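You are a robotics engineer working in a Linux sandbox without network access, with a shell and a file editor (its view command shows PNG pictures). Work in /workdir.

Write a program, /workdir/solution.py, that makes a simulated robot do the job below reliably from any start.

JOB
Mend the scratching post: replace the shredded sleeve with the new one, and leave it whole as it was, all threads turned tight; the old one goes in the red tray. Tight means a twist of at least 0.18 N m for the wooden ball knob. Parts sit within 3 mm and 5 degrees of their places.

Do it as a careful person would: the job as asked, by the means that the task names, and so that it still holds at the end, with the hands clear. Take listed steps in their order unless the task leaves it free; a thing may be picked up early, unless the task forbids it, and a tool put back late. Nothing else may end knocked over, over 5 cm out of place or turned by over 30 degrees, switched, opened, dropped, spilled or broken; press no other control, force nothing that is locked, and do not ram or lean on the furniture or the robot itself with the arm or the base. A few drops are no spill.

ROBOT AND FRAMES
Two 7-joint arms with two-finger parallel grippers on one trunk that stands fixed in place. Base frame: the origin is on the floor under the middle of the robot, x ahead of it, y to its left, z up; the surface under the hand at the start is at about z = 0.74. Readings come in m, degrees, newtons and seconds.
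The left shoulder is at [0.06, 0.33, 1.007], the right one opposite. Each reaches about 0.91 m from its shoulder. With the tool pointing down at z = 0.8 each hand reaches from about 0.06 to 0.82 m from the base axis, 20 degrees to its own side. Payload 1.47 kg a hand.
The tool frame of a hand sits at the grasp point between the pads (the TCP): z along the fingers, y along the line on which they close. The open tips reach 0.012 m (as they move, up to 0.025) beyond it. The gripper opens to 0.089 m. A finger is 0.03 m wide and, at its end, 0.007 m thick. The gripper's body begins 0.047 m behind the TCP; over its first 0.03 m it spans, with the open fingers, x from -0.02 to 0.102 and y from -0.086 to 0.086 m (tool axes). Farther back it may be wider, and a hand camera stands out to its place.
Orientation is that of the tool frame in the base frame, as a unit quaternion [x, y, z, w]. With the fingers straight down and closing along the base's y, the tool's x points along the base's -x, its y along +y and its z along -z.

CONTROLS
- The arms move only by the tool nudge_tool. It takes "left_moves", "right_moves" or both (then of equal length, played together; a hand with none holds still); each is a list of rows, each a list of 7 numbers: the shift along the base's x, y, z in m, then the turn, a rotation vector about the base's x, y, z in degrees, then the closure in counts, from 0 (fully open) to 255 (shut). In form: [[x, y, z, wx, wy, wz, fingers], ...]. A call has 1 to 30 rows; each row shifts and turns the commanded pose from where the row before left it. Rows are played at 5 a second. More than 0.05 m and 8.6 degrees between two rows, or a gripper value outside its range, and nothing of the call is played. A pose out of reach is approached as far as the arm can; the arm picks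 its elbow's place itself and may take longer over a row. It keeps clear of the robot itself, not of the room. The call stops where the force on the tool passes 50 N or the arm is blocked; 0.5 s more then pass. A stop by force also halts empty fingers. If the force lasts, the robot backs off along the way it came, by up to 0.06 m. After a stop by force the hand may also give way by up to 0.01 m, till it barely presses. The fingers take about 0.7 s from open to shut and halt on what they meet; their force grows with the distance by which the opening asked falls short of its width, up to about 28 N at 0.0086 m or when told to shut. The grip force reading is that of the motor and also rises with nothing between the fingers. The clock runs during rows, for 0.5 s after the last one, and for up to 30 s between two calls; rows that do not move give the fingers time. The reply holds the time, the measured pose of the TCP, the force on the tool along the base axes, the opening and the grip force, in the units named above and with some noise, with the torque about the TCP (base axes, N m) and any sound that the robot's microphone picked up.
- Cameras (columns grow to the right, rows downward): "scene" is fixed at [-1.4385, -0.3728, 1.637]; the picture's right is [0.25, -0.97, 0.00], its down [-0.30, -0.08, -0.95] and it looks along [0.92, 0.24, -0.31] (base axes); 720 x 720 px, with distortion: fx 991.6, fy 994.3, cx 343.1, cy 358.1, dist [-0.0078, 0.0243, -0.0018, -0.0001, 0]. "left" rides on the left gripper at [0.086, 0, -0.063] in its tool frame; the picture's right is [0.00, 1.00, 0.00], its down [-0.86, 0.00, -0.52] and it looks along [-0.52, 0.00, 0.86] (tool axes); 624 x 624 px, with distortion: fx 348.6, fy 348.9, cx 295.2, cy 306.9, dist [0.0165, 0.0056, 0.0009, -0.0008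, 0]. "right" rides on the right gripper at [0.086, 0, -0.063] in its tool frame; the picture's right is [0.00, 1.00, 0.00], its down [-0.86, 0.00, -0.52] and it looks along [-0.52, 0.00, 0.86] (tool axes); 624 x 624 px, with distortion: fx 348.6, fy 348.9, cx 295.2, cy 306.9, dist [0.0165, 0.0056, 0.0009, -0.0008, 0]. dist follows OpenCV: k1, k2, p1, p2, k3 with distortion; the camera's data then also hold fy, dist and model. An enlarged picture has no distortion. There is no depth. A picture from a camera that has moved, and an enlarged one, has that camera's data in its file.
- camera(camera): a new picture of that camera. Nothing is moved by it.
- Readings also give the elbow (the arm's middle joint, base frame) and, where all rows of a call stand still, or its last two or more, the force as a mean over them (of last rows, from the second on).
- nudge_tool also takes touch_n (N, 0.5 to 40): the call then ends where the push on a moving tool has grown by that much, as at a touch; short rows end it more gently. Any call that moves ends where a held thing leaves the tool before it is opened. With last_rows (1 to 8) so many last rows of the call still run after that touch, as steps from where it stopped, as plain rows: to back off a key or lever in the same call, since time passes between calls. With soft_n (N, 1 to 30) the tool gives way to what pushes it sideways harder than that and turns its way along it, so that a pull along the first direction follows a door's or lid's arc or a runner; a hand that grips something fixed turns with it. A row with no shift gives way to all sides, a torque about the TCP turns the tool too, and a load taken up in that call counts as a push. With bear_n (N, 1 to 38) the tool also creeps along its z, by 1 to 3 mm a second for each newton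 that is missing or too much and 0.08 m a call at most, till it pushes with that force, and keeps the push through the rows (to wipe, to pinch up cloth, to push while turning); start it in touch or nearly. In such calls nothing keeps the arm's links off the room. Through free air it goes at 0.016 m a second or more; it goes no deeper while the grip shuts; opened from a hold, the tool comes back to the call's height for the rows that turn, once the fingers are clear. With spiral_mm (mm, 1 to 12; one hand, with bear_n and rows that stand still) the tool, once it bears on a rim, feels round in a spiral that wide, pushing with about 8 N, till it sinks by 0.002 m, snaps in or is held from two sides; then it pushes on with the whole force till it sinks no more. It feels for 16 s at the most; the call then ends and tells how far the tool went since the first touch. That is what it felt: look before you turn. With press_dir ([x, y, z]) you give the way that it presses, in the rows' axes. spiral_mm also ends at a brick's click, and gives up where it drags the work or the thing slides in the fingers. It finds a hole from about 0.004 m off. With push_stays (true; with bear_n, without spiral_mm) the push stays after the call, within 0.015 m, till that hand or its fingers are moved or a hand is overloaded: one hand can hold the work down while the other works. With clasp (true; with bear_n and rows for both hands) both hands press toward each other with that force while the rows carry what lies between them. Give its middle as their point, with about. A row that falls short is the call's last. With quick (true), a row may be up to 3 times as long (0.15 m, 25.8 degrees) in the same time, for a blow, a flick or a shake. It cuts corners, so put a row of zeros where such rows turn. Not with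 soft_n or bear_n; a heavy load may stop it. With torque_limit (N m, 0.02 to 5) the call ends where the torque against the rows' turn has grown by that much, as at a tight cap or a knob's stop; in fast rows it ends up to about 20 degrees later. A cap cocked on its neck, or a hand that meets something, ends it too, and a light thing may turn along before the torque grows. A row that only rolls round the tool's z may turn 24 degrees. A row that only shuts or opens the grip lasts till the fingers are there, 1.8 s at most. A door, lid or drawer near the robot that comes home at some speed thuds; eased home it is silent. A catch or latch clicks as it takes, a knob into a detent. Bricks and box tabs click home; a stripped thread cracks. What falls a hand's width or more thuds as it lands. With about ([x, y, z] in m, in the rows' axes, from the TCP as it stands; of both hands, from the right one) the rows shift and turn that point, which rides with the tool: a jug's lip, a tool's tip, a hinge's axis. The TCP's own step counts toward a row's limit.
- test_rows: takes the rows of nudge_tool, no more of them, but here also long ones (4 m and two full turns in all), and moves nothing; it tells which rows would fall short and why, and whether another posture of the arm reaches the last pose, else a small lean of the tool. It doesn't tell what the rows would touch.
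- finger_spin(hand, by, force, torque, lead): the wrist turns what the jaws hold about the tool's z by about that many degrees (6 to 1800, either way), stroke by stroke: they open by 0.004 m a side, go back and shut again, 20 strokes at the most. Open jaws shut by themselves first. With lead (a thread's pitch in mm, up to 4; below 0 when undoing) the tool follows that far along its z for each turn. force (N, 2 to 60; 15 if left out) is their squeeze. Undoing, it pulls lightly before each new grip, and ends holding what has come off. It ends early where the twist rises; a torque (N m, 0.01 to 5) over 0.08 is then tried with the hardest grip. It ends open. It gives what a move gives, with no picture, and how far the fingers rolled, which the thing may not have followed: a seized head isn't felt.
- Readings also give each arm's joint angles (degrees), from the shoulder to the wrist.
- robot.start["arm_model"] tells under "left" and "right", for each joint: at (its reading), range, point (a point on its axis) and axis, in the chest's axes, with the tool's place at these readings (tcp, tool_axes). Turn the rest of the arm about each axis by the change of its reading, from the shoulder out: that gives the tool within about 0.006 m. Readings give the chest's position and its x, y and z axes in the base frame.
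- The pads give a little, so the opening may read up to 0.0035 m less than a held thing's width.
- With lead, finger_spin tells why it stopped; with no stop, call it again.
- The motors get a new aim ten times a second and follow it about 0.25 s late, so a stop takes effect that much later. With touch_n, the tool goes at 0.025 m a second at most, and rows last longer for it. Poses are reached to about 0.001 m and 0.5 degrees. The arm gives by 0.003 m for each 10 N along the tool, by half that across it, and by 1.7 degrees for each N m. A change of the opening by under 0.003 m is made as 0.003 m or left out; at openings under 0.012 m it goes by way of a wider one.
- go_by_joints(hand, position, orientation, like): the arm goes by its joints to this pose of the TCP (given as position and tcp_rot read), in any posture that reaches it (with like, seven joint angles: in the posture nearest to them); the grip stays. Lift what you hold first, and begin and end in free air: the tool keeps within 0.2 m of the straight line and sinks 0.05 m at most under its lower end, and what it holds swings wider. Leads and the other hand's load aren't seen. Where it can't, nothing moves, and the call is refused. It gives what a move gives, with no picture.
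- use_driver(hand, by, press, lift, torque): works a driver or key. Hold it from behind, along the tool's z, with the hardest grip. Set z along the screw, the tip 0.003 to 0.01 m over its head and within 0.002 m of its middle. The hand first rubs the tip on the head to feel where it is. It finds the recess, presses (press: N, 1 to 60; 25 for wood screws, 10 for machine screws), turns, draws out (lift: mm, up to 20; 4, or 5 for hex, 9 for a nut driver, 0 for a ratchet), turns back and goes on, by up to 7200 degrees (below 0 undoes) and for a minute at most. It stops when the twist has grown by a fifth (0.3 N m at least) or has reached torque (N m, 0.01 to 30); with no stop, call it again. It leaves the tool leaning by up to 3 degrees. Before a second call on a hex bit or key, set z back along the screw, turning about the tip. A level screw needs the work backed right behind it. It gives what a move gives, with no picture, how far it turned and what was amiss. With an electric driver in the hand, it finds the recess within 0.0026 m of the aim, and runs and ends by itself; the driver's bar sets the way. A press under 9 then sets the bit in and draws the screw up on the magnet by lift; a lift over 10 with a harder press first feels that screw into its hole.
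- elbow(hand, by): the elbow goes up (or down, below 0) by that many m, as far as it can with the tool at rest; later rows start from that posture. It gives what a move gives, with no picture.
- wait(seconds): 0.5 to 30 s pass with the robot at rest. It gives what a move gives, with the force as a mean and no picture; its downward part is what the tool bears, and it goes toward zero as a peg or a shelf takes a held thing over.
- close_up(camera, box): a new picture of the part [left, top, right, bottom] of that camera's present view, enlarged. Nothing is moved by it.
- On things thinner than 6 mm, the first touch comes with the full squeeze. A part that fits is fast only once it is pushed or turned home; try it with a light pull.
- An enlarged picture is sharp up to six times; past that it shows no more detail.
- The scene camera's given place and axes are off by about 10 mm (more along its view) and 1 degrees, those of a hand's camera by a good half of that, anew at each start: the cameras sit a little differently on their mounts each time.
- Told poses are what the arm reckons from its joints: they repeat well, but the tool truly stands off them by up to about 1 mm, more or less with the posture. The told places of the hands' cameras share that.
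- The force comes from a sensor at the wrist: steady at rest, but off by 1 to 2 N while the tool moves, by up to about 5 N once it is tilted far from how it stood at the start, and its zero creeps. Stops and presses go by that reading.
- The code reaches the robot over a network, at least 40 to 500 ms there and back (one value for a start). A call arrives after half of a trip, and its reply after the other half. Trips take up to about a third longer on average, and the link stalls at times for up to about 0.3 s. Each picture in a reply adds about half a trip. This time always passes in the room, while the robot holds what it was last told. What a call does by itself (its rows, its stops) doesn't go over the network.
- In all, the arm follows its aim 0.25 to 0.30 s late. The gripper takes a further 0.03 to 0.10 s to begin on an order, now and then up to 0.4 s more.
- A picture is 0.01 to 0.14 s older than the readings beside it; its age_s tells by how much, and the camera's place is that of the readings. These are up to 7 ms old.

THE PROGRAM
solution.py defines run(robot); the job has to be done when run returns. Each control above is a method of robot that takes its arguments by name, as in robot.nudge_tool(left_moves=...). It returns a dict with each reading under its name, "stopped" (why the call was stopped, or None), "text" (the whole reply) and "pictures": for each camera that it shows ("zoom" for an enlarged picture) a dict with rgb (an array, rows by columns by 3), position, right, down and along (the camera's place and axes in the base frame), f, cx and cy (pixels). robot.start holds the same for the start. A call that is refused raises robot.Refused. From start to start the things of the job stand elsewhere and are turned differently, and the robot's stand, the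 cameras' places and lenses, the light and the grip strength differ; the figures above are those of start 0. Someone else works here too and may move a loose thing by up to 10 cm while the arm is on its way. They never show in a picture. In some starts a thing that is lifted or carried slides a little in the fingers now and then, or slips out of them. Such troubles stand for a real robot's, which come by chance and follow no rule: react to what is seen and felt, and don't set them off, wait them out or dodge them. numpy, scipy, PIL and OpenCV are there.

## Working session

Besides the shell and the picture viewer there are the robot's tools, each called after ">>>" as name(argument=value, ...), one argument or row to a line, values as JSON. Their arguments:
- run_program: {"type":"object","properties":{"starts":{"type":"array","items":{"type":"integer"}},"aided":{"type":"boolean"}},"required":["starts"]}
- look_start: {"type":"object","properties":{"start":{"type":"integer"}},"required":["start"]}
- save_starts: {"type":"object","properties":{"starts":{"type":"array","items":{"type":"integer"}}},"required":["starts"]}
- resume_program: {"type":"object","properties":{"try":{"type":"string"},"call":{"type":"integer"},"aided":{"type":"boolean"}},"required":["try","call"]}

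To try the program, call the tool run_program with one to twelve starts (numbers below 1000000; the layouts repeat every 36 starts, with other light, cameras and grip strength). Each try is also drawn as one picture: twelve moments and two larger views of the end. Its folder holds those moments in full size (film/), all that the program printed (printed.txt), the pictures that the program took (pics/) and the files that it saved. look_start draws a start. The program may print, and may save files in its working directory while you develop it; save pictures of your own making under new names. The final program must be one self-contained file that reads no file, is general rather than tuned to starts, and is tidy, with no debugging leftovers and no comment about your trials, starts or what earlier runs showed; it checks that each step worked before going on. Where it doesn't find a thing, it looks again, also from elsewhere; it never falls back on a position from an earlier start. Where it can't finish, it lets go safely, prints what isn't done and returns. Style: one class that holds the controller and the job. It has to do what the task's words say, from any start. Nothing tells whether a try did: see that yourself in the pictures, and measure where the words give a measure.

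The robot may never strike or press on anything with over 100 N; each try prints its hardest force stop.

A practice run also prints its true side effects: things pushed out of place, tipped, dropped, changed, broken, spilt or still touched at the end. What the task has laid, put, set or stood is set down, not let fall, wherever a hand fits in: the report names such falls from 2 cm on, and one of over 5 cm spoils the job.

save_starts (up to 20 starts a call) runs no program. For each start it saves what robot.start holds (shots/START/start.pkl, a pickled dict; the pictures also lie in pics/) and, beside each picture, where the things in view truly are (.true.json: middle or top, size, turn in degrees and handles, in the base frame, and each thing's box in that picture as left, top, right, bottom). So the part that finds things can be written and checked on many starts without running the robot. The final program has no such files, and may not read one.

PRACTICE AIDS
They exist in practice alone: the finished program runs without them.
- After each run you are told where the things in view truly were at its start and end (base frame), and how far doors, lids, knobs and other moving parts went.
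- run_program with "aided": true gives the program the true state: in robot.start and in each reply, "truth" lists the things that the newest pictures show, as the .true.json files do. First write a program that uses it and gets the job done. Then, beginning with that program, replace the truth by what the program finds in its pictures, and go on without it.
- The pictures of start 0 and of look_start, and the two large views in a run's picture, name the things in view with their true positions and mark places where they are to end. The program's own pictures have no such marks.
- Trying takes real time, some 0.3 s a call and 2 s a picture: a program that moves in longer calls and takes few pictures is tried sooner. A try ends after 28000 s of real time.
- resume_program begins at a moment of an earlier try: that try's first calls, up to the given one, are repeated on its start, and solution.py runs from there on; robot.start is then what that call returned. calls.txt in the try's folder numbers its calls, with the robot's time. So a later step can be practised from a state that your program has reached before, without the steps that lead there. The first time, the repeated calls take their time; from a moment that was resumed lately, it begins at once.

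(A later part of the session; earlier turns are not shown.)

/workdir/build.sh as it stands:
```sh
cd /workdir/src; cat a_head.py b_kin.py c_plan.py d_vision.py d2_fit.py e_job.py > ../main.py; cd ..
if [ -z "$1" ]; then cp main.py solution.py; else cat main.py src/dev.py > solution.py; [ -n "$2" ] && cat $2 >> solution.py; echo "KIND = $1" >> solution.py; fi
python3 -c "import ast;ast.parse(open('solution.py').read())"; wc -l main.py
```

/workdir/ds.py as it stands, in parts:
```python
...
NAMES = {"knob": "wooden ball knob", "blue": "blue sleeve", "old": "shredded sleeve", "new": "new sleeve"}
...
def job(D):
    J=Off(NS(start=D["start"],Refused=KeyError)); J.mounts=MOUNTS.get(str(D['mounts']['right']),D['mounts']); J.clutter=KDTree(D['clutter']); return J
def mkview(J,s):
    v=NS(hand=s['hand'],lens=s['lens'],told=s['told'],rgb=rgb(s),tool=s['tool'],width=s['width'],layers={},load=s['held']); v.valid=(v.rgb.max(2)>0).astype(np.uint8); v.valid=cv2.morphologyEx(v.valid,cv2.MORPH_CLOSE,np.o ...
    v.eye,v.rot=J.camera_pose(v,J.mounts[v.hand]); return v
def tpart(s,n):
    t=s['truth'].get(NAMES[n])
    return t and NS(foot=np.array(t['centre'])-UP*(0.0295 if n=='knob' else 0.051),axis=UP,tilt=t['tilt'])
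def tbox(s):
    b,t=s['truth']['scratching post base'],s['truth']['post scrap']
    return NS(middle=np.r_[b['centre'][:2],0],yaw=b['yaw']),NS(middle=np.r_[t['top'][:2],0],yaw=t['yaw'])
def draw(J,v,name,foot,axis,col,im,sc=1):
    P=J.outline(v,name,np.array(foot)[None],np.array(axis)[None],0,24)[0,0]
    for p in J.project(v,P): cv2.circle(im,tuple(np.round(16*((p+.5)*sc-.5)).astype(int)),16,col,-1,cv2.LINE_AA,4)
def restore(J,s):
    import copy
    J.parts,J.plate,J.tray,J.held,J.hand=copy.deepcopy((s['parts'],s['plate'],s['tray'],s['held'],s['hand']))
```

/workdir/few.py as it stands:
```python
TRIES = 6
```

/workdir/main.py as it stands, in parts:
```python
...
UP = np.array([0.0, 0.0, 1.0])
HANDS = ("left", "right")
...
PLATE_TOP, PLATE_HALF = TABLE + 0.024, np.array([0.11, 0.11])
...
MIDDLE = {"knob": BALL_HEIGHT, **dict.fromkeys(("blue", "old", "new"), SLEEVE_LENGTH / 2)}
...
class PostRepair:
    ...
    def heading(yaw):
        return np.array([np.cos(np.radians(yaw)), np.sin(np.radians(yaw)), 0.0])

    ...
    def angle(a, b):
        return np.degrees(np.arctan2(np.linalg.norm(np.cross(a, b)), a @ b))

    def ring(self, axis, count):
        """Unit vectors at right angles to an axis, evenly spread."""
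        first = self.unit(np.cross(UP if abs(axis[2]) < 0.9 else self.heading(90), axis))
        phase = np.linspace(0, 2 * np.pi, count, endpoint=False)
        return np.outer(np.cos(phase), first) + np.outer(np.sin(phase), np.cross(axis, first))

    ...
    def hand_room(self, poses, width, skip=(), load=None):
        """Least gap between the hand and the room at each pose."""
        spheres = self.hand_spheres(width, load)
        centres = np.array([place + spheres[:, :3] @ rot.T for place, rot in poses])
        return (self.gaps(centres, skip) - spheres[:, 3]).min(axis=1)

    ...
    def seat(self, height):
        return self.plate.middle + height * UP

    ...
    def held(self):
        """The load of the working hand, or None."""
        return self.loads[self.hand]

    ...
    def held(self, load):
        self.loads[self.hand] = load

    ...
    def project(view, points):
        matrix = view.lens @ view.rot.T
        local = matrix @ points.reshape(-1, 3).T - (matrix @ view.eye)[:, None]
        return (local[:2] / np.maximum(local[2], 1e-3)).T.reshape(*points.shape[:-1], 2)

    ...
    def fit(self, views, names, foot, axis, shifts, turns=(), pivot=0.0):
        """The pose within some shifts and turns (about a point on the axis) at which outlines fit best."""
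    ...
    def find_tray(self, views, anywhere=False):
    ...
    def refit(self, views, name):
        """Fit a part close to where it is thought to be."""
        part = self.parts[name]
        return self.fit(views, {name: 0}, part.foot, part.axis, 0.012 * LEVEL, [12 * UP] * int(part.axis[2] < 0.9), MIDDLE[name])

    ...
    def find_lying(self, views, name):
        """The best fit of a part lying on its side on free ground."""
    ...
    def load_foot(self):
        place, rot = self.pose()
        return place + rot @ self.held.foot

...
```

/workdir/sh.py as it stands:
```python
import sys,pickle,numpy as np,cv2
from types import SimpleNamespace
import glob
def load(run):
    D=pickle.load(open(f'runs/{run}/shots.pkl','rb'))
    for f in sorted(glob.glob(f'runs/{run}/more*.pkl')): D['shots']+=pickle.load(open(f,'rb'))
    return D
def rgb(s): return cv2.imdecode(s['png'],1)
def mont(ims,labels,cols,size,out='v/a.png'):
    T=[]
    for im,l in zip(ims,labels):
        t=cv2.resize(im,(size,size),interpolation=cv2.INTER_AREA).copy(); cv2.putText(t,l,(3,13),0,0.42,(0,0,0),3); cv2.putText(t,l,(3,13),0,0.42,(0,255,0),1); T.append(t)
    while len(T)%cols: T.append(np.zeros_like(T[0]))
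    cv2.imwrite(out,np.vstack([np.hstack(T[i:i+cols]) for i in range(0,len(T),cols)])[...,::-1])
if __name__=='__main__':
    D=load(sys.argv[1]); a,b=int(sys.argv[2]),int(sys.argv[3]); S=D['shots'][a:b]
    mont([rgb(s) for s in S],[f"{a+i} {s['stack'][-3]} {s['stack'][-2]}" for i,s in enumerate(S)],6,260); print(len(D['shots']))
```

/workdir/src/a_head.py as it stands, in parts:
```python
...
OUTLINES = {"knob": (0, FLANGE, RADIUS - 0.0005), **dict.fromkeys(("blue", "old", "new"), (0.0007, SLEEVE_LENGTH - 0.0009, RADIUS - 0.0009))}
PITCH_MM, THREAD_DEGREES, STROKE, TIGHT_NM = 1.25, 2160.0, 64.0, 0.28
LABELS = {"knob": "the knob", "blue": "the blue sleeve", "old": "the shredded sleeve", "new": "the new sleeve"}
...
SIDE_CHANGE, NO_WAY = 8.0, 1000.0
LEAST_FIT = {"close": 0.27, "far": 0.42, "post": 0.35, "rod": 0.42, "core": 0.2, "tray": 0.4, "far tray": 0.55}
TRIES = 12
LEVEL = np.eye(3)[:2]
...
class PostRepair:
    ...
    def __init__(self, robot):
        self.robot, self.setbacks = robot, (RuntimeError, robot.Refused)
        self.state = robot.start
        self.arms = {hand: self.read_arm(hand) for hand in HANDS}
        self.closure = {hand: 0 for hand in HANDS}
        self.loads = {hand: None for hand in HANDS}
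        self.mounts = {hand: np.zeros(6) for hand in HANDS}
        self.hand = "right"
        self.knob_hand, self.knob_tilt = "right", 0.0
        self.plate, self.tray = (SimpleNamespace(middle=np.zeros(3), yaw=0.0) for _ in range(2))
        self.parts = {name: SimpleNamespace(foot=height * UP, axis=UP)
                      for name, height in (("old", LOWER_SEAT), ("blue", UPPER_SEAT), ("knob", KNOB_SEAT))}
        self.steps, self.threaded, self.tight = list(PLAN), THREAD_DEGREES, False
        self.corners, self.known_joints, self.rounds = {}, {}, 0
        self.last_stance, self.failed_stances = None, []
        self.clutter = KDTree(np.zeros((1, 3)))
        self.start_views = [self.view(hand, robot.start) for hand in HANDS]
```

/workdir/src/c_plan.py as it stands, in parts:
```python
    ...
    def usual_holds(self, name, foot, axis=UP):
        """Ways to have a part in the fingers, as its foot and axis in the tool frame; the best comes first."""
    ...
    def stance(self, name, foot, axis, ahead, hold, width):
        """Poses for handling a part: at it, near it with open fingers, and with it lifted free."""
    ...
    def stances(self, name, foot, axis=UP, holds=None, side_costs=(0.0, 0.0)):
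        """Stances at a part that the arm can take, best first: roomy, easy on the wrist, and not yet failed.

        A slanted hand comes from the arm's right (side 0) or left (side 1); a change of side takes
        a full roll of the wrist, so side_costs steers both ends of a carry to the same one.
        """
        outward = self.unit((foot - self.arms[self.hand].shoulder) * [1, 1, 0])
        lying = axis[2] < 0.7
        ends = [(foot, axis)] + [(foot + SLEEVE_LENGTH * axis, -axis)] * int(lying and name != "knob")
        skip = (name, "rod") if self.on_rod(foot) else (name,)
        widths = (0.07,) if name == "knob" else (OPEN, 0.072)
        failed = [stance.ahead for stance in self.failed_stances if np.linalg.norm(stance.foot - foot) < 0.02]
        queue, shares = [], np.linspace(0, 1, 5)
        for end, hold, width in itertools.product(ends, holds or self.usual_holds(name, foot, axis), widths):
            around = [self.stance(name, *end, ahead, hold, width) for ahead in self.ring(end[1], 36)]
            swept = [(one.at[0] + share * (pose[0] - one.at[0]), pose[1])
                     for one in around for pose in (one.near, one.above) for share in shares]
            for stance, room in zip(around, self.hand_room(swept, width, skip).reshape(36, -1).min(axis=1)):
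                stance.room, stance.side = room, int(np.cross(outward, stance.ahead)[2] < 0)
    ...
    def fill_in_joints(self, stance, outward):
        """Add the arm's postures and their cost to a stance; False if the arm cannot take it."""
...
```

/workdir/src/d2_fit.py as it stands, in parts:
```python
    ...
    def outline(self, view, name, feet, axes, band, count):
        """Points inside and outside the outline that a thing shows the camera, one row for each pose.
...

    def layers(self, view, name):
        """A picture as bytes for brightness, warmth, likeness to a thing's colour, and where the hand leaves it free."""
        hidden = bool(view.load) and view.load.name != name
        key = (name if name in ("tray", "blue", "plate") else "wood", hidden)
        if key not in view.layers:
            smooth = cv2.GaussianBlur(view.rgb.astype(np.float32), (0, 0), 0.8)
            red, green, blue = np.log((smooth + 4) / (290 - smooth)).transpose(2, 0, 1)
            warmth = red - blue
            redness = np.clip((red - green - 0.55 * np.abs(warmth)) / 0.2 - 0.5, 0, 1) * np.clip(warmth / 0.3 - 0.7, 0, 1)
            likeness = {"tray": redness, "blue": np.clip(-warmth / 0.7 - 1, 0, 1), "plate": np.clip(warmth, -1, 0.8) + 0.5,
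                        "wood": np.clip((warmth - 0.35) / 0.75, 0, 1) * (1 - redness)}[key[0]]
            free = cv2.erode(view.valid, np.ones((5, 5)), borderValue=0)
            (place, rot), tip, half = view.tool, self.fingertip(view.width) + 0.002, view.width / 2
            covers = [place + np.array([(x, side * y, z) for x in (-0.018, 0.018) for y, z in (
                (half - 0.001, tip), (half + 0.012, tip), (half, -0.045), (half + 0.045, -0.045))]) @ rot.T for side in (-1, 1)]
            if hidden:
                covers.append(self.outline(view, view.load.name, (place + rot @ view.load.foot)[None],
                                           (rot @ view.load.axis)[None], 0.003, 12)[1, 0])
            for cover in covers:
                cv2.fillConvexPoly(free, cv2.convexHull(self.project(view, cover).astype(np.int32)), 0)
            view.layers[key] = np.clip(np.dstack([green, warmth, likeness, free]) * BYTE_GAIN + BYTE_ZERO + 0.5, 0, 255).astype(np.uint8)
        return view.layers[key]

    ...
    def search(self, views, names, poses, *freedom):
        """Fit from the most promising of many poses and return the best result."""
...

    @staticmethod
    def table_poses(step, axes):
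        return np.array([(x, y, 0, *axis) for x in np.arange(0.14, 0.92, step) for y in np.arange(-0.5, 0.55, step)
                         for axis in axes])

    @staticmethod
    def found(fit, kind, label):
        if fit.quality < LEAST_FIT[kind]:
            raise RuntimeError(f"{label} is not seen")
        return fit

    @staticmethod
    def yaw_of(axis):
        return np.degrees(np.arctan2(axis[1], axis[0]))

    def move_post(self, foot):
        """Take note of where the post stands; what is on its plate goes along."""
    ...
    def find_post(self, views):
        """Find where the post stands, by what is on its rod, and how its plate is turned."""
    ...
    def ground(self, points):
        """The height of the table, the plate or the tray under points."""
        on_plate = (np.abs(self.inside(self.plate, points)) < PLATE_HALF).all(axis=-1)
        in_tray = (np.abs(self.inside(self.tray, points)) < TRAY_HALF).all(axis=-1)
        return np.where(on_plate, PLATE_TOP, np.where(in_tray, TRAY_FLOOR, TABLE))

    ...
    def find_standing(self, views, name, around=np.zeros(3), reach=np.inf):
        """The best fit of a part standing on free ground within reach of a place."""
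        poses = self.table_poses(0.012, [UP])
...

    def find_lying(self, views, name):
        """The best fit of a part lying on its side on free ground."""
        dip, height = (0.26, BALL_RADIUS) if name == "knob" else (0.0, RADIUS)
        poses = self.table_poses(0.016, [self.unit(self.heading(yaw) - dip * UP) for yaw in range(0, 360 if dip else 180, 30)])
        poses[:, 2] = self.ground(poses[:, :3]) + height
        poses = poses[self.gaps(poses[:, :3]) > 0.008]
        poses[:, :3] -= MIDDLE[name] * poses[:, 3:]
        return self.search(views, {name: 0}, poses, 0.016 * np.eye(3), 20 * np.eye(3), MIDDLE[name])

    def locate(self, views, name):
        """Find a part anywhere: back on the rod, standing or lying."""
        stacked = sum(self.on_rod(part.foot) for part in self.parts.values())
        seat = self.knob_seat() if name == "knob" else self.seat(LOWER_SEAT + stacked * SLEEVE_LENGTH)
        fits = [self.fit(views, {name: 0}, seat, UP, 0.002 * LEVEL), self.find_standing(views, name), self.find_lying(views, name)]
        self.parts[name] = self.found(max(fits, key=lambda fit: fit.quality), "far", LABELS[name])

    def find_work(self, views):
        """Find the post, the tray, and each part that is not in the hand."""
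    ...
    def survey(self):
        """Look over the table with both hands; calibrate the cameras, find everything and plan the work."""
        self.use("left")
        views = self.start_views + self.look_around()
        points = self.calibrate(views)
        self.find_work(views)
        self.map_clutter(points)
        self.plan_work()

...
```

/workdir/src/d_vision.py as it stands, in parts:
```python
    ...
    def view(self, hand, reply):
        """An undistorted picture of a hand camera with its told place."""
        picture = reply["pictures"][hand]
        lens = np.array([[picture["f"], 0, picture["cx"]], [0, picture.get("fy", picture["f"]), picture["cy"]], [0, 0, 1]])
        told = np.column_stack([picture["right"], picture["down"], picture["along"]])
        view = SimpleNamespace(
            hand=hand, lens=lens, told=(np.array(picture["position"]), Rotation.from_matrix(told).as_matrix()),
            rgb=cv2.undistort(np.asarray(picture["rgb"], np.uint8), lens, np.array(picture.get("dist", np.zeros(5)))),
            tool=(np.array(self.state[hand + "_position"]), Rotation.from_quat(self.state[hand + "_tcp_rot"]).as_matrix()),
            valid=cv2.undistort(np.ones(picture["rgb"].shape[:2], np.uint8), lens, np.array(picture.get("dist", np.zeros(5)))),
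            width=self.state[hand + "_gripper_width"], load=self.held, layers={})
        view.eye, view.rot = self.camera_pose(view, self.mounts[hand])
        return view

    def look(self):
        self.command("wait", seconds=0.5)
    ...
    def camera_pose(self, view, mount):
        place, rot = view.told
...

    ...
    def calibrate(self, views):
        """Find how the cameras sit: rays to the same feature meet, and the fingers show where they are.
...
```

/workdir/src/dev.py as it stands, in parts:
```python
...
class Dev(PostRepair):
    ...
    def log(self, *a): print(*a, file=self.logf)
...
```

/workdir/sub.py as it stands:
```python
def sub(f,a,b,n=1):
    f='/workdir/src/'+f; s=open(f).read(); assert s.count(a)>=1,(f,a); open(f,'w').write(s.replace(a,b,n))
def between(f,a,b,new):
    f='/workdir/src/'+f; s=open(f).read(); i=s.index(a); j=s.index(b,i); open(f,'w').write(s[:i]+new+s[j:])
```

>>> run_program(
  starts=[25,24,19,26,35,11],
  aided=true,
)

```text
start 25: the program ran to its end; ended at 577 s after 196 calls; force stops 0; side effects: none; picture: runs/026_start25/film.png
truly, at the start (base frame, m): scratching post base middle [0.595, -0.12, 0.861], turned -10.0 degrees; new sleeve middle [0.353, -0.185, 0.791], turned -34.0 degrees; blue sleeve middle [0.595, -0.12, 0.917], turned -10.0 degrees; wooden ball knob middle [0.595, -0.12, 0.997], turned -10.0 degrees; shredded sleeve middle [0.595, -0.12, 0.815], turned -10.0 degrees; post scrap top [0.372, -0.023, 0.744], turned -24.0 degrees
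truly, at the end (base frame, m): scratching post base middle [0.595, -0.12, 0.861], turned -10.0 degrees; new sleeve middle [0.353, -0.185, 0.791], turned -34.0 degrees; blue sleeve middle [0.595, -0.12, 0.917], turned -10.0 degrees; wooden ball knob middle [0.446, -0.062, 0.762], turned 92.0 degrees; shredded sleeve middle [0.595, -0.12, 0.815], turned -10.0 degrees; post scrap top [0.367, -0.02, 0.744], turned -26.0 degrees
Setback: SIMULATED DROP.
Setback: the hand has no room or reach for the knob.
Setback: the hand has no room or reach for the knob.
Setback: the hand has no room or reach for the knob.
Setback: the hand has no room or reach for the knob.
Setback: the hand has no room or reach for the knob.
Not done: bringing the knob to the corner, bringing the blue sleeve to the corner, bringing the shredded sleeve to the tray, bringing the new sleeve to the rod, bringing the blue sleeve to the rod, bringing the knob to the rod, tightening the knob.

start 24: the program ran to its end; ended at 820 s after 287 calls; force stops 0; side effects: none; picture: runs/026_start24/film.png
truly, at the start (base frame, m): scratching post base middle [0.606, 0.105, 0.861], turned 0.0 degrees; new sleeve middle [0.38, -0.012, 0.791], turned 22.0 degrees; blue sleeve middle [0.606, 0.105, 0.917], turned 0.0 degrees; wooden ball knob middle [0.606, 0.105, 0.997], turned 0.0 degrees; shredded sleeve middle [0.606, 0.105, 0.815], turned 0.0 degrees; post scrap top [0.385, 0.146, 0.744], turned 3.0 degrees; red tray middle [0.385, 0.146, 0.752], turned 3.0 degrees; leaflet middle [0.578, 0.364, 0.873], turned 0.0 degrees
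truly, at the end (base frame, m): scratching post base middle [0.605, 0.105, 0.861], turned 0.0 degrees; new sleeve middle [0.606, 0.105, 0.815], turned 2.0 degrees; blue sleeve middle [0.606, 0.106, 0.917], turned -163.0 degrees; wooden ball knob middle [0.605, 0.105, 0.997], turned -45.0 degrees; shredded sleeve middle [0.384, 0.145, 0.795], turned 20.0 degrees; post scrap top [0.384, 0.146, 0.744], turned 2.0 degrees
Setback: SIMULATED DROP.
Setback: it found no way there; nothing moved.
The post is mended.

start 19: the program ran to its end; ended at 688 s after 246 calls; force stops 0; side effects: post worn was dropped, not set down; picture: runs/026_start19/film.png
truly, at the start (base frame, m): scratching post base middle [0.63, 0.113, 0.861], turned -4.0 degrees; new sleeve middle [0.373, 0.015, 0.791], turned -86.0 degrees; blue sleeve middle [0.63, 0.113, 0.917], turned -4.0 degrees; wooden ball knob middle [0.63, 0.113, 0.997], turned -4.0 degrees; shredded sleeve middle [0.63, 0.113, 0.815], turned -4.0 degrees; post scrap top [0.388, 0.153, 0.744], turned 2.0 degrees
truly, at the end (base frame, m): scratching post base middle [0.629, 0.112, 0.861], turned -4.0 degrees; new sleeve middle [0.373, 0.015, 0.791], turned -86.0 degrees; blue sleeve middle [0.707, 0.023, 0.815], turned -14.0 degrees; wooden ball knob middle [0.542, 0.035, 0.793], turned -28.0 degrees; shredded sleeve middle [0.466, 0.057, 0.778], turned -53.0 degrees; post scrap top [0.387, 0.154, 0.744], turned 2.0 degrees
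Setback: SIMULATED DROP.
Setback: the shredded sleeve is not seen.
Setback: the shredded sleeve is not seen.
Setback: the shredded sleeve is not seen.
Setback: the shredded sleeve is not seen.
Setback: the shredded sleeve is not seen.
Not done: bringing the shredded sleeve to the tray, bringing the new sleeve to the rod, bringing the blue sleeve to the rod, bringing the knob to the rod, tightening the knob.

start 26: the program ran to its end; ended at 934 s after 295 calls; force stops 0; side effects: none; picture: runs/026_start26/film.png
truly, at the start (base frame, m): scratching post base middle [0.562, 0.069, 0.861], turned -15.0 degrees; new sleeve middle [0.521, -0.114, 0.791], turned 113.0 degrees; blue sleeve middle [0.562, 0.069, 0.917], turned -15.0 degrees; wooden ball knob middle [0.562, 0.069, 0.997], turned -15.0 degrees; shredded sleeve middle [0.562, 0.069, 0.815], turned -15.0 degrees; post scrap top [0.36, 0.138, 0.744], turned 2.0 degrees; leaflet middle [0.598, 0.371, 0.873], turned -19.0 degrees
truly, at the end (base frame, m): scratching post base middle [0.562, 0.068, 0.861], turned -15.0 degrees; new sleeve middle [0.562, 0.068, 0.815], turned 173.0 degrees; blue sleeve middle [0.561, 0.069, 0.917], turned -5.0 degrees; wooden ball knob middle [0.562, 0.068, 0.997], turned -65.0 degrees; shredded sleeve middle [0.361, 0.133, 0.795], turned -25.0 degrees; post scrap top [0.36, 0.138, 0.744], turned 2.0 degrees
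Setback: SIMULATED DROP.
The post is mended.

start 35: the program ran to its end; ended at 840 s after 301 calls; force stops 0; side effects: none; picture: runs/026_start35/film.png
truly, at the start (base frame, m): scratching post base middle [0.587, -0.11, 0.861], turned -20.0 degrees; new sleeve middle [0.305, -0.157, 0.791], turned -164.0 degrees; blue sleeve middle [0.587, -0.11, 0.917], turned -20.0 degrees; wooden ball knob middle [0.587, -0.11, 0.997], turned -20.0 degrees; shredded sleeve middle [0.587, -0.11, 0.815], turned -20.0 degrees; post scrap top [0.387, -0.021, 0.744], turned -19.0 degrees
truly, at the end (base frame, m): scratching post base middle [0.587, -0.11, 0.861], turned -20.0 degrees; new sleeve middle [0.587, -0.111, 0.815], turned 146.0 degrees; blue sleeve middle [0.445, 0.018, 0.789], turned 80.0 degrees; wooden ball knob middle [0.483, -0.163, 0.793], turned -32.0 degrees; shredded sleeve middle [0.386, -0.027, 0.795], turned 2.0 degrees; post scrap top [0.387, -0.021, 0.744], turned -19.0 degrees
Setback: SIMULATED DROP.
Setback: the blue sleeve is not seen.
Setback: the blue sleeve is not seen.
Setback: the blue sleeve is not seen.
Setback: the blue sleeve is not seen.
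Setback: the blue sleeve is not seen.
Not done: bringing the blue sleeve to the rod, bringing the knob to the rod, tightening the knob.

start 11: the program ran to its end; ended at 912 s after 355 calls; force stops 0; side effects: none; picture: runs/026_start11/film.png
truly, at the start (base frame, m): scratching post base middle [0.6, 0.178, 0.861], turned 1.0 degrees; new sleeve middle [0.391, 0.043, 0.791], turned 33.0 degrees; blue sleeve middle [0.6, 0.178, 0.917], turned 1.0 degrees; wooden ball knob middle [0.6, 0.178, 0.997], turned 1.0 degrees; shredded sleeve middle [0.6, 0.178, 0.815], turned 1.0 degrees; post scrap top [0.379, 0.197, 0.744], turned 14.0 degrees; red tray middle [0.379, 0.197, 0.752], turned 14.0 degrees
truly, at the end (base frame, m): scratching post base middle [0.6, 0.178, 0.861], turned 1.0 degrees; new sleeve middle [0.6, 0.179, 0.815], turned 23.0 degrees; blue sleeve middle [0.601, 0.179, 0.917], turned 11.0 degrees; wooden ball knob middle [0.454, 0.208, 0.778], turned -28.0 degrees; shredded sleeve middle [0.38, 0.197, 0.795], turned 31.0 degrees; post scrap top [0.379, 0.197, 0.744], turned 14.0 degrees; leaflet middle [0.533, 0.534, 0.873], turned 24.0 degrees
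Setback: SIMULATED DROP.
Setback: the knob is not seen.
Setback: the knob is not where it was.
Setback: the hand has no room or reach for the knob.
Setback: the knob is not seen.
Setback: the knob is not where it was.
Not done: bringing the knob to the rod, tightening the knob.
```

```bash
cd /workdir && for s in 25 24 19 26 35 11; do echo == $s; grep "V work" runs/026_start$s/log.txt | sed -n 2,3p | sed "s/.*('\([a-z]*', '[^']*'\))\]/\1/" | cut -c1-230; done; grep -n -B3 -A5 "no way there" runs/026_start24/log.txt | cut -c1-170; cat > t9.py <<'EOF'
from ds import *
ims=[];lab=[]
for run,n in (('026_start25','knob'),('026_start24','blue'),('026_start19','old'),('026_start26','new'),('026_start35','blue'),('026_start11','knob')):
    D=load(run); J=job(D); S=[s for s in D['shots'][10:] if 'look_around' in s['stack']][:8]
    t=S[-1]['truth'][NAMES[n]]; print(run,t['centre'],t['tilt'],t['yaw'])
    for s in (S[1],S[3],S[6]):
        v=mkview(J,s); p=J.project(v,np.array(t['centre'])).astype(int); im=np.pad(v.rgb,((200,200),(200,200),(0,0))); x,y=np.clip(p,-100,724)+200
        ims.append(im[y-80:y+80,x-80:x+80]); lab.append(run[-2:])
mont(ims,lab,6,210)
EOF
OMP_NUM_THREADS=1 python3 t9.py
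```

```text
== 25
knob', 'err [-1.1 -1.3 -2.3] tilt 106.5/106' new:0.73 knob:0.11 knob:0.27 knob:0.29 knob:0.27 knob:0.23 knob:0.59 knob:0.33 knob:0.59 knob:0.31 cpu 7
knob', 'err [-1.6 -0.8 -2.3] tilt 106.5/106' new:0.69 knob:0.61 cpu 1
== 24
blue', 'err [1.2 0.4 -1.7] tilt 77.2/103' new:0.76 knob:0.51 blue:-0.00 blue:0.20 blue:0.23 blue:0.15 blue:0.20 blue:0.57 blue:0.57 blue:0.33 blue:0.31 cpu 8
== 19
blue', 'err [-0.0 0.3 0.0] tilt 0.0/0' new:0.73 knob:0.55 blue:0.63 old:0.01 old:0.24 old:0.30 old:0.13 old:0.22 old:0.30 old:0.31 old:0.23 old:0.26 cpu 5
blue', 'err [-0.3 0.4 0.0] tilt 0.0/0' new:0.74 knob:0.55 blue:0.59 old:0.01 old:0.21 old:0.21 old:0.22 old:0.17 old:0.29 old:0.30 old:0.23 old:0.25 cpu 6
== 26
new', 'err [0.1 -1.0 -2.4] tilt 89.8/90' knob:0.54 blue:0.60 old:0.47 new:0.01 new:0.31 new:0.22 new:0.19 new:0.23 new:0.66 new:0.66 new:0.29 new:0.33 cpu 7
== 35
new', 'err [-0.5 -0.1 0.0] tilt 0.0/0' knob:0.46 old:0.53 blue:0.00 blue:0.16 blue:0.13 blue:0.11 blue:0.13 blue:0.33 blue:0.34 blue:0.19 blue:0.18 cpu 8
new', 'err [-0.5 -0.0 0.0] tilt 0.0/0' knob:0.47 old:0.51 blue:0.00 blue:0.18 blue:0.12 blue:0.15 blue:0.12 blue:0.34 blue:0.34 blue:0.20 blue:0.19 cpu 8
== 11
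blue', 'err [-0.3 0.8 0.0] tilt 0.0/0' old:0.58 knob:0.15 knob:0.31 knob:0.29 knob:0.21 knob:0.23 knob:0.37 knob:0.34 knob:0.41 knob:0.37 cpu 7
knob', 'err [-0.4 0.7 -0.9] tilt 81.9/62' old:0.62 knob:0.11 knob:0.31 knob:0.32 knob:0.22 knob:0.25 knob:0.44 knob:0.37 knob:0.36 knob:0.46 cpu 10
110-   433.7 r go_by_  p[0.4932, 0.1, 1.16] F[-0.5, 0.4, -1.9] w0.0556 q[29, 40, 2, 34, 35, 108, -8]  
111-   436.3 r go_by_  p[0.5933, 0.0673, 1.1605] F[0.0, 0.9, -1.9] w0.0556 q[21, 46, 3, 30, 40, 98, 51]  
112-   436.3 r go_by_  p[0.5933, 0.0673, 1.1605] F[0.0, 0.9, -1.9] w0.0556 q[21, 46, 3, 30, 40, 98, 51]  
113:PRINT Setback: it found no way there; nothing moved.
114-  File "solution.py", line 443, in command
115-                 ~~~~~~~~~~~~~~~~~~~~~~~~~~~~^^^^^^^^^^^^^
118-
026_start25 [0.446, -0.062, 0.762] 106 92.0
026_start24 [0.395, 0.122, 0.782] 103 107.0
026_start19 [0.466, 0.057, 0.778] 102 -53.0
026_start26 [0.471, -0.113, 0.768] 90 135.0
026_start35 [0.445, 0.018, 0.789] 113 80.0
026_start11 [0.454, 0.208, 0.778] 62 -28.0
```

View /workdir/v/a.png

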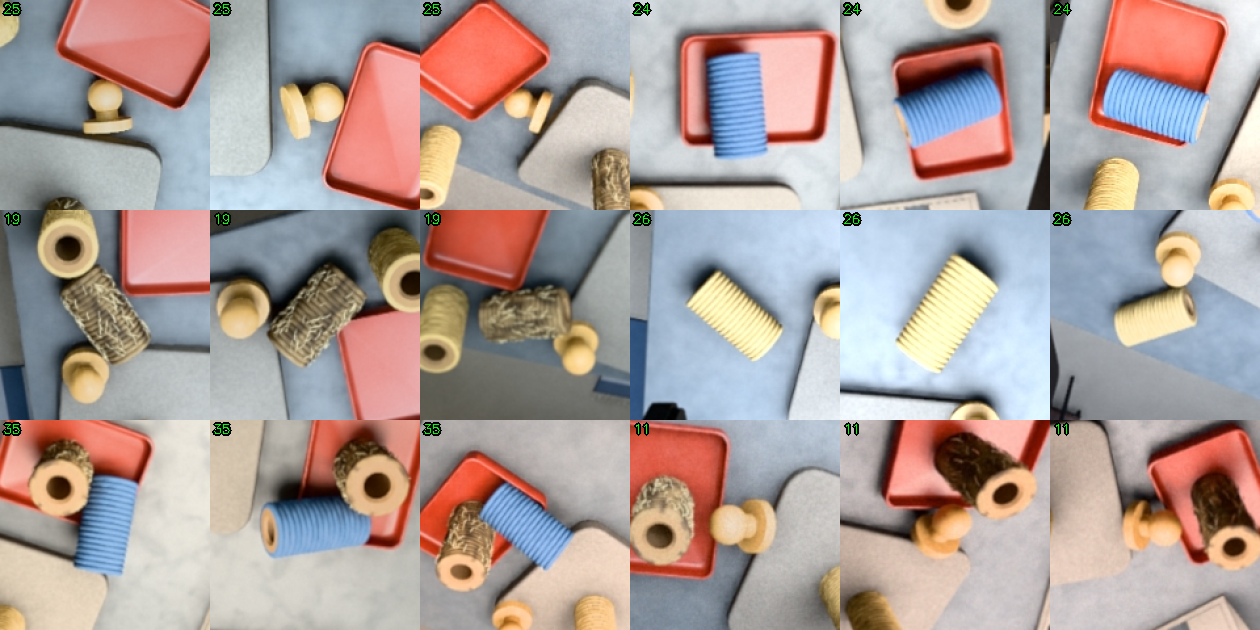

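```bash
cd /workdir && cat > t9.py <<'EOF'
from ds import *
import time
ims=[];lab=[]
for run,n in (('026_start25','knob'),('026_start24','blue'),('026_start19','old'),('026_start26','new'),('026_start35','blue'),('026_start11','knob')):
    D=load(run); J=job(D); S=[s for s in D['shots'][10:] if 'look_around' in s['stack']][:8]
    t=S[-1]['truth'][NAMES[n]]; print(run,t['centre'],t['tilt'],t['yaw']); restore(J,S[-1]); J.parts.pop(n,None)
    V=[mkview(J,s) for s in S]; J.find_tray(V,True); t0=time.process_time(); f=J.find_lying(V,n)
    for k in range(4):
        print('   q %.2f'%f.quality,(f.foot+f.axis*(0.0295 if n=='knob' else .051)-t['centre'])*1e3,'tilt %.0f'%J.angle(f.axis,UP),'%.1f s'%(time.process_time()-t0))
        f=J.fit(V,{n:0},f.foot,f.axis,0.012*np.eye(3),20*J.ring(f.axis,4)[:2],MIDDLE[n])
    for v in (V[1],V[3],V[6]):
        p=J.project(v,np.array(t['centre'])).astype(int); im=v.rgb.copy(); draw(J,v,n,f.foot,f.axis,(0,255,0),im); im=np.pad(im,((200,200),(200,200),(0,0))); x,y=np.clip(p,-100,724)+200
        ims.append(im[y-70:y+70,x-70:x+70]); lab.append(run[-2:])
mont(ims,lab,6,210)
EOF
OMP_NUM_THREADS=1 python3 t9.py
```

```text
026_start25 [0.446, -0.062, 0.762] 106 92.0
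   q 0.59 [-1.125 -1.324 -2.315] tilt 106 5.2 s
   q 0.59 [-1.108 -1.321 -2.34 ] tilt 106 5.9 s
   q 0.59 [-1.112 -1.313 -2.335] tilt 106 6.6 s
   q 0.59 [-1.095 -1.304 -2.368] tilt 106 7.3 s
026_start24 [0.395, 0.122, 0.782] 103 107.0
   q 0.57 [ 1.172  0.445 -1.674] tilt 77 4.6 s
   q 0.57 [ 1.188  0.444 -1.662] tilt 77 5.3 s
   q 0.57 [ 1.192  0.44  -1.664] tilt 77 5.9 s
   q 0.57 [ 1.226  0.458 -1.643] tilt 77 6.5 s
026_start19 [0.466, 0.057, 0.778] 102 -53.0
   q 0.31 [47.617 -3.722  1.233] tilt 77 5.0 s
   q 0.31 [47.659 -3.729  1.245] tilt 77 5.7 s
   q 0.31 [47.67  -3.726  1.249] tilt 77 6.3 s
   q 0.31 [47.662 -3.724  1.275] tilt 77 7.0 s
026_start26 [0.471, -0.113, 0.768] 90 135.0
   q 0.66 [ 0.111 -0.973 -2.34 ] tilt 90 4.7 s
   q 0.66 [ 0.109 -0.972 -2.356] tilt 90 5.5 s
   q 0.66 [ 0.118 -0.97  -2.367] tilt 90 6.2 s
   q 0.66 [ 0.12  -0.975 -2.379] tilt 90 6.8 s
026_start35 [0.445, 0.018, 0.789] 113 80.0
   q 0.34 [ 0.6   -0.988 -4.723] tilt 68 4.9 s
   q 0.34 [ 0.787 -0.972 -4.632] tilt 67 5.5 s
   q 0.34 [ 0.807 -0.97  -4.583] tilt 67 6.1 s
   q 0.34 [ 0.886 -0.983 -4.527] tilt 66 6.7 s
026_start11 [0.454, 0.208, 0.778] 62 -28.0
   q 0.41 [-0.423 -0.246  0.248] tilt 88 5.4 s
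   q 0.52 [-1.28   0.009  0.806] tilt 65 6.1 s
   q 0.53 [-1.171  0.062  0.939] tilt 64 6.8 s
   q 0.53 [-1.193  0.063  1.004] tilt 63 7.6 s
```

```bash
cd /workdir && cat > t10.py <<'EOF'
from ds import *
seen=set(); rows=[]
for f in sorted(glob.glob('runs/0[12]*/shots.pkl'))[::-1]:
    run=f.split('/')[1]; st=run.split('_')[1]
    if st in seen or int(run[:3])<16 or run[:3] in('018','019','021','023'): continue
    D=pickle.load(open(f,'rb')); S=D['shots'][:10]
    if len(S)<10: continue
    seen.add(st); J=job(D); J.plate,J.tray=tbox(S[-1]); J.parts={n:tpart(S[-1],n) for n in NAMES}
    for h in HANDS:
        V=[mkview(J,s) for s in S if s['hand']==h]; P=J.seat(PLATE_TOP)+0.085*J.ring(UP,40); C=[]
        for v in V:
            px=J.project(v,P).round().astype(int); px=px[((px>20)&(px<600)).all(1)]; C+=list(v.rgb[px[:,1],px[:,0]].astype(float))
        L=np.log((np.array(C)+4)/(290-np.array(C))); w=np.median(L[:,0]-L[:,2]); rg=np.median(L[:,0]-L[:,1]); g=np.median(L[:,1])
        rows.append([w,rg,g]+[J.refit(V,n).quality for n in NAMES])
R=np.array(rows); print(len(R)); print('w rg g',list(NAMES)); print(R[np.argsort(R[:,0])][[0,1,2,3,4,5,len(R)//2,-6,-5,-4,-3,-2,-1]].round(2)); print(np.corrcoef(R.T)[:3,3:].round(2)); print(R.min(0),R.max(0))
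EOF
OMP_NUM_THREADS=1 python3 t10.py
```

```text
52
w rg g ['knob', 'blue', 'old', 'new']
[[-0.45 -0.19  0.92  0.58  0.52  0.11  0.65]
 [-0.35 -0.27  0.67  0.47  0.51  0.24  0.49]
 [-0.25 -0.13  1.18  0.56  0.58  0.26  0.68]
 [-0.25 -0.11  0.98  0.57  0.57  0.15  0.67]
 [-0.14 -0.15  0.74  0.54  0.54  0.31  0.7 ]
 [-0.13 -0.03  0.3   0.54  0.57  0.22  0.58]
 [ 0.2  -0.02  1.14  0.61  0.53  0.36  0.78]
 [ 0.53  0.23  1.49  0.66  0.56  0.37  0.83]
 [ 0.56  0.24  0.67  0.57  0.37  0.35  0.68]
 [ 0.59  0.22  1.34  0.57  0.4   0.42  0.77]
 [ 0.6   0.38  0.6   0.59  0.52  0.45  0.76]
 [ 0.7   0.27  0.97  0.62  0.28  0.23  0.78]
 [ 0.71  0.41  0.79  0.61  0.48  0.37  0.81]]
[[ 0.31 -0.42  0.59  0.55]
 [ 0.26 -0.37  0.48  0.5 ]
 [ 0.15 -0.11  0.09  0.28]]
[-0.453 -0.273  0.302  0.466  0.284  0.113  0.494] [0.706 0.412 1.492 0.71  0.721 0.446 0.833]
```

```bash
cd /workdir && python3 - <<'EOF'
from sub import *
sub('d2_fit.py','''            smooth = cv2.GaussianBlur(view.rgb.astype(np.float32), (0, 0), 0.8)
            red, green, blue = np.log((smooth + 4) / (290 - smooth)).transpose(2, 0, 1)
''','''            red, green, blue = (self.log_colours(view) - self.casts[view.hand]).transpose(2, 0, 1)
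''')
sub('d2_fit.py','''    def layers(self''','''    @staticmethod
    def log_colours(view):
        smooth = cv2.GaussianBlur(view.rgb.astype(np.float32), (0, 0), 0.8)
        return np.log((smooth + 4) / (290 - smooth))

    def balance_colours(self, views):
        """Measure each camera's colour cast on the post's plate."""
        spots = self.seat(PLATE_TOP) + 0.085 * self.ring(UP, 40)[None]
        for hand in HANDS:
            colours = np.hstack([cv2.remap(self.log_colours(view), self.project(view, spots).astype(np.float32), None,
                                           cv2.INTER_NEAREST, borderValue=[np.nan] * 3) for view in views if view.hand == hand])[0]
            self.casts[hand] = np.nan_to_num(np.nanmedian(colours - colours[:, 1:2], axis=0) - PLATE_COLOUR)
        for view in views:
            view.layers.clear()

    def layers(self''')
sub('a_head.py','''        self.hand = "right"
''','''        self.casts = {hand: 0.0 for hand in HANDS}
        self.hand = "right"
''')
sub('a_head.py','PITCH_MM, THREAD','PLATE_COLOUR = np.float32([0.06, 0.0, -0.16])\nPITCH_MM, THREAD')
EOF
bash build.sh Dev few.py; sed -i 's/^    for h in HANDS:/    J.balance_colours([mkview(J,s) for s in S])\n    for h in HANDS:/; s/print(R.min(0),R.max(0))/print(R.min(0),R.mean(0),R.max(0))/' t10.py; OMP_NUM_THREADS=1 python3 t10.py
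```

```text
1222 main.py
52
w rg g ['knob', 'blue', 'old', 'new']
[[-0.45 -0.19  0.92  0.61  0.5   0.38  0.77]
 [-0.35 -0.27  0.67  0.61  0.46  0.37  0.74]
 [-0.25 -0.13  1.18  0.64  0.51  0.44  0.79]
 [-0.25 -0.11  0.98  0.63  0.49  0.36  0.82]
 [-0.14 -0.15  0.74  0.62  0.5   0.42  0.78]
 [-0.13 -0.03  0.3   0.62  0.44  0.39  0.77]
 [ 0.2  -0.02  1.14  0.61  0.53  0.37  0.78]
 [ 0.53  0.23  1.49  0.6   0.59  0.25  0.76]
 [ 0.56  0.24  0.67  0.53  0.51  0.3   0.68]
 [ 0.59  0.22  1.34  0.49  0.57  0.33  0.69]
 [ 0.6   0.38  0.6   0.61  0.64  0.37  0.74]
 [ 0.7   0.27  0.97  0.56  0.52  0.16  0.73]
 [ 0.71  0.41  0.79  0.68  0.69  0.2   0.79]]
[[-0.18  0.42 -0.55 -0.28]
 [-0.19  0.41 -0.56 -0.21]
 [-0.09  0.1  -0.19  0.01]]
[-0.453 -0.273  0.302  0.492  0.445  0.156  0.685] [0.167 0.061 0.807 0.629 0.559 0.364 0.781] [0.706 0.412 1.492 0.711 0.72  0.484 0.833]
```

```bash
cd /workdir && python3 - <<'EOF'
from sub import *
sub('d2_fit.py','self.casts[hand] = np.nan_to_num(','self.casts[hand] = 0.6 * np.nan_to_num(')
sub('d2_fit.py','''"""Measure each camera's colour cast on the post's plate."""''','''"""Judge each camera's colour cast by the post's plate, whose own tint may account for some of it."""''')
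sub('a_head.py','[0.06, 0.0, -0.16]','[0.09, 0.0, -0.2]')
EOF
bash build.sh Dev few.py; OMP_NUM_THREADS=1 python3 t10.py | tail -4
```

```text
1222 main.py
[[ 0.01 -0.02 -0.1  -0.01]
 [-0.01  0.02 -0.15  0.05]
 [ 0.05  0.04 -0.06  0.31]]
[-0.453 -0.273  0.302  0.548  0.447  0.222  0.704] [0.167 0.061 0.807 0.634 0.556 0.375 0.791] [0.706 0.412 1.492 0.705 0.718 0.479 0.834]
```

```bash
cd /workdir && python3 - <<'EOF'
from sub import *
sub('d2_fit.py','''        hidden = bool(view.load) and view.load.name != name
        key = (name if name in ("tray", "blue", "plate") else "wood", hidden)''','''        hidden = [other for other in view.others if other != name]
        key = (name if name in ("tray", "blue", "plate") else "wood", *hidden)''')
sub('d2_fit.py','''            if hidden:
                covers.append(self.outline(view, view.load.name, (place + rot @ view.load.foot)[None],
                                           (rot @ view.load.axis)[None], 0.003, 12)[1, 0])
''','''            covers += [self.outline(view, other, *np.array(view.others[other])[:, None], 0.003, 12)[1, 0] for other in hidden]
''')
sub('d2_fit.py','and where the hand leaves it free."""','and where nothing else is."""')
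sub('d_vision.py','load=self.held, layers={})','others={}, layers={})')
sub('d_vision.py','''        view.eye, view.rot = self.camera_pose(view, self.mounts[hand])
        return view''','''        view.eye, view.rot = self.camera_pose(view, self.mounts[hand])
        if self.held:
            view.others[self.held.name] = (self.load_foot(), view.tool[1] @ self.held.axis)
        return view''')
sub('d2_fit.py','''        return self.search(views, {name: 0}, poses, 0.016 * np.eye(3), 20 * np.eye(3), MIDDLE[name])
''','''        freedom = (0.016 * np.eye(3), 20 * np.eye(3), MIDDLE[name])
        fit = self.search(views, {name: 0}, poses, *freedom)
        return self.fit(views, {name: 0}, fit.foot, fit.axis, *freedom)
''')
sub('d2_fit.py','lying on its side on free ground.','lying on free ground, or leaning on an edge.')
sub('d2_fit.py','''        fits = [self.fit(views, {name: 0}, seat, UP, 0.002 * LEVEL), self.find_standing(views, name), self.find_lying(views, name)]
''','''        others = {"rod": (self.plate.middle, UP), **{other: (part.foot, part.axis) for other, part in self.parts.items()}}
        masked = [SimpleNamespace(**{**vars(view), "others": others, "layers": {}}) for view in views]
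        fits = [self.fit(views, {name: 0}, seat, UP, 0.002 * LEVEL), self.find_standing(masked, name)]
        if max(fit.quality for fit in fits) < LEAST_FIT["sure"]:
            fits.append(self.find_lying(masked, name))
''')
sub('a_head.py','"far": 0.42,','"far": 0.42, "sure": 0.6,')
sub('d2_fit.py','''        points = self.calibrate(views)
        self.find_work(views)''','''        points = self.calibrate(views)
        self.find_post(views)
        self.balance_colours(views)
        self.find_work(views)''')
s=open('ds.py').read().replace(",load=s['held']);",",others={s['held'].name:(s['tool'][0]+s['tool'][1]@s['held'].foot,s['tool'][1]@s['held'].axis)} if s['held'] else {});")
s+='''
def balanced(D):
    J=job(D); J.plate=tbox(D['shots'][9])[0]; J.balance_colours([mkview(J,s) for s in D['shots'][:10]]); return J
def spy(J):
    J.fits=[]; f0=J.fit
    def fit(*a):
        f=f0(*a); J.fits.append(round(float(f.quality),2)); return f
    J.fit=fit
'''
open('ds.py','w').write(s)
EOF
bash build.sh Dev few.py; cat > t9.py <<'EOF'
from ds import *
C=(('026_start25','knob'),('026_start24','blue'),('026_start19','old'),('026_start26','new'),('026_start35','blue'),('026_start11','knob'),('025_start7','knob'),('025_start20','old'),('024_start23','blue'))
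for run,n in C[int(sys.argv[1])::2]:
    D=load(run); J=balanced(D); spy(J); S=[s for s in D['shots'][10:] if 'look_around' in s['stack']][:8]
    t=S[-1]['truth'][NAMES[n]]; restore(J,S[-1]); J.parts.pop(n,None)
    V=[mkview(J,s) for s in S]; J.find_tray(V,True); J.fits=[]; LEAST_FIT['far']=0
    J.locate(V,n); f=J.parts.pop(n); out=f"{run} {n} {J.fits} {(f.foot+f.axis*(0.0295 if n=='knob' else .051)-t['centre'])*1e3} tilt {J.angle(f.axis,UP):.0f}/{t['tilt']}"
    J.fits=[]; k='knob2' if n=='knob' else 'x'; OUTLINES[k]=(0,0.06,0.028) if n=='knob' else OUTLINES[n]; J.parts[k]=f; J.locate(V,n); print(out,'\n    junk',J.fits,flush=True)
EOF
export OMP_NUM_THREADS=1; python3 t9.py 0 > v/d1.txt 2>&1 & python3 t9.py 1 >v/d2.txt 2>&1; wait; cat v/d1.txt v/d2.txt
```

```text
1230 main.py
026_start25 knob [0.12, 0.28, 0.28, 0.35, 0.27, 0.62, 0.62, 0.35, 0.32, 0.62] [-1.064 -1.19  -1.629] tilt 106/106 
    junk [0.12, 0.35, 0.27, 0.13, 0.1, 0.42, 0.45, 0.4, 0.43, 0.45]
026_start19 old [0.02, 0.21, 0.17, 0.12, 0.16, 0.47, 0.47, 0.34, 0.43, 0.47] [ 0.17  -0.982 -3.368] tilt 78/102 
    junk [0.02, 0.12, 0.16, 0.31, 0.17, 0.2, 0.3, 0.23, 0.24, 0.31]
026_start35 blue [0.0, 0.22, 0.2, 0.16, 0.17, 0.56, 0.55, 0.28, 0.28, 0.56] [ 0.017 -0.836 -3.447] tilt 68/113 
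    junk [0.0, 0.17, 0.14, 0.1, 0.09, 0.19, 0.22, 0.22, 0.2, 0.22]
025_start7 knob [0.13, 0.58, 0.35, 0.11, 0.1, 0.39, 0.35, 0.34, 0.39, 0.47] [0.356 0.89  0.5  ] tilt 0/0 
    junk [0.13, 0.35, 0.11, 0.1, 0.09, 0.35, 0.41, 0.42, 0.46, 0.46]
024_start23 blue [0.02, 0.56, 0.15, 0.14, 0.22, 0.36, 0.3, 0.3, 0.31, 0.38] [ 2.053 -0.     0.   ] tilt 0/0 
    junk [0.02, 0.15, 0.13, 0.1, 0.11, 0.15, 0.21, 0.16, 0.13, 0.33]
026_start24 blue [0.0, 0.2, 0.24, 0.16, 0.2, 0.61, 0.61, 0.35, 0.34, 0.61] [ 1.055  0.419 -1.086] tilt 77/103 
    junk [0.0, 0.2, 0.18, 0.11, 0.14, 0.22, 0.19, 0.19, 0.11, 0.3]
026_start26 new [0.02, 0.34, 0.25, 0.23, 0.21, 0.79, 0.79, 0.44, 0.47, 0.79] [-0.096 -0.809 -1.479] tilt 90/90 
    junk [0.02, 0.23, 0.21, 0.16, 0.17, 0.18, 0.22, 0.28, 0.28, 0.28]
026_start11 knob [0.11, 0.32, 0.32, 0.33, 0.33, 0.39, 0.38, 0.42, 0.35, 0.56] [-1.21   0.045  0.781] tilt 65/62 
    junk [0.11, 0.33, 0.33, 0.11, 0.1, 0.45, 0.46, 0.41, 0.36, 0.46]
025_start20 old [0.05, 0.63, 0.24, 0.17, 0.12] [-1.242 -1.478  0.   ] tilt 0/0 
    junk [0.05, 0.24, 0.17, 0.12, 0.11, 0.25, 0.24, 0.19, 0.25, 0.38]
```

```bash
cd /workdir && python3 - <<'EOF'
from sub import *
sub('c_plan.py','widths = (0.07,) if name','widths = (0.07, 0.052) if name')
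EOF
bash build.sh Dev few.py; cat > t8.py <<'EOF'
from ds import *
for run,n in (('026_start25','knob'),('026_start11','knob'),('026_start19','old'),('026_start35','blue'),('025_start7','knob')):
    D=load(run); J=balanced(D); S=[s for s in D['shots'][10:] if 'look_around' in s['stack']][:8]
    restore(J,S[-1]); J.parts.pop(n,None); V=[mkview(J,s) for s in S]; J.find_work(V); p=J.parts[n]; print(run,p.foot,p.axis)
    for J.hand in HANDS:
        st=next(J.stances(n,p.foot,p.axis),None)
        print('  ',J.hand,st and (round(st.room*1e3),round(st.cost),st.width,st.hold.axis,st.at[1][:,2]))
    if not st:
      for hold in J.usual_holds(n,p.foot,p.axis):
        w=0.052 if n=='knob' else 0.072; A=[J.stance(n,p.foot,p.axis,a,hold,w) for a in J.ring(p.axis,36)]
        r=np.array([J.hand_room([a.at,a.near,a.above],w,(n,)).min() for a in A]); i=r.argmax(); A[i].cost=0
        print('     ',hold.axis,'room %.1f'%(1e3*r[i]),'z',A[i].at[1][:,2],J.fill_in_joints(A[i],J.heading(0)))
EOF
OMP_NUM_THREADS=1 python3 t8.py
```

```text
1230 main.py
026_start25 [ 0.473 -0.061  0.769] [-0.955 -0.091 -0.281]
   left None
   right None
      [-0.743  0.    -0.669] room -7.3 z [ 0.844 -0.4   -0.358] True
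      [ 0.906  0.    -0.423] room -12.3 z [ 0.666 -0.392 -0.634] True
      [ 0.996  0.    -0.087] room -3.4 z [ 0.278  0.527 -0.803] False
026_start11 [0.479 0.211 0.766] [-0.903 -0.084  0.42 ]
   left (10, 14, 0.07, array([ 0.996,  0.   , -0.087]), array([-0.338, -0.032, -0.941]))
   right (7, 14, 0.07, array([ 0.906,  0.   , -0.423]), array([ 0.003,  0.   , -1.   ]))
026_start19 [0.426 0.026 0.765] [0.784 0.587 0.2  ]
   left None
   right None
      [-0.743  0.    -0.669] room 2.7 z [-0.107 -0.792 -0.602] False
      [-0.743  0.    -0.669] room 2.6 z [-0.08  -0.864 -0.498] False
      [-0.743  0.    -0.669] room 2.9 z [-0.261 -0.513 -0.818] False
026_start35 [0.399 0.026 0.766] [ 0.91  -0.167  0.378]
   left (21, 4, 0.089, array([-0.743,  0.   , -0.669]), array([-0.313,  0.189, -0.931]))
   right (22, 2, 0.089, array([-0.743,  0.   , -0.669]), array([-0.333,  0.061, -0.941]))
025_start7 [ 0.551 -0.167  0.764] [0. 0. 1.]
   left (31, 12, 0.07, array([-0.743,  0.   , -0.669]), array([ 0.732,  0.129, -0.669]))
   right (26, 15, 0.07, array([-0.743,  0.   , -0.669]), array([ 0.743, -0.   , -0.669]))
```

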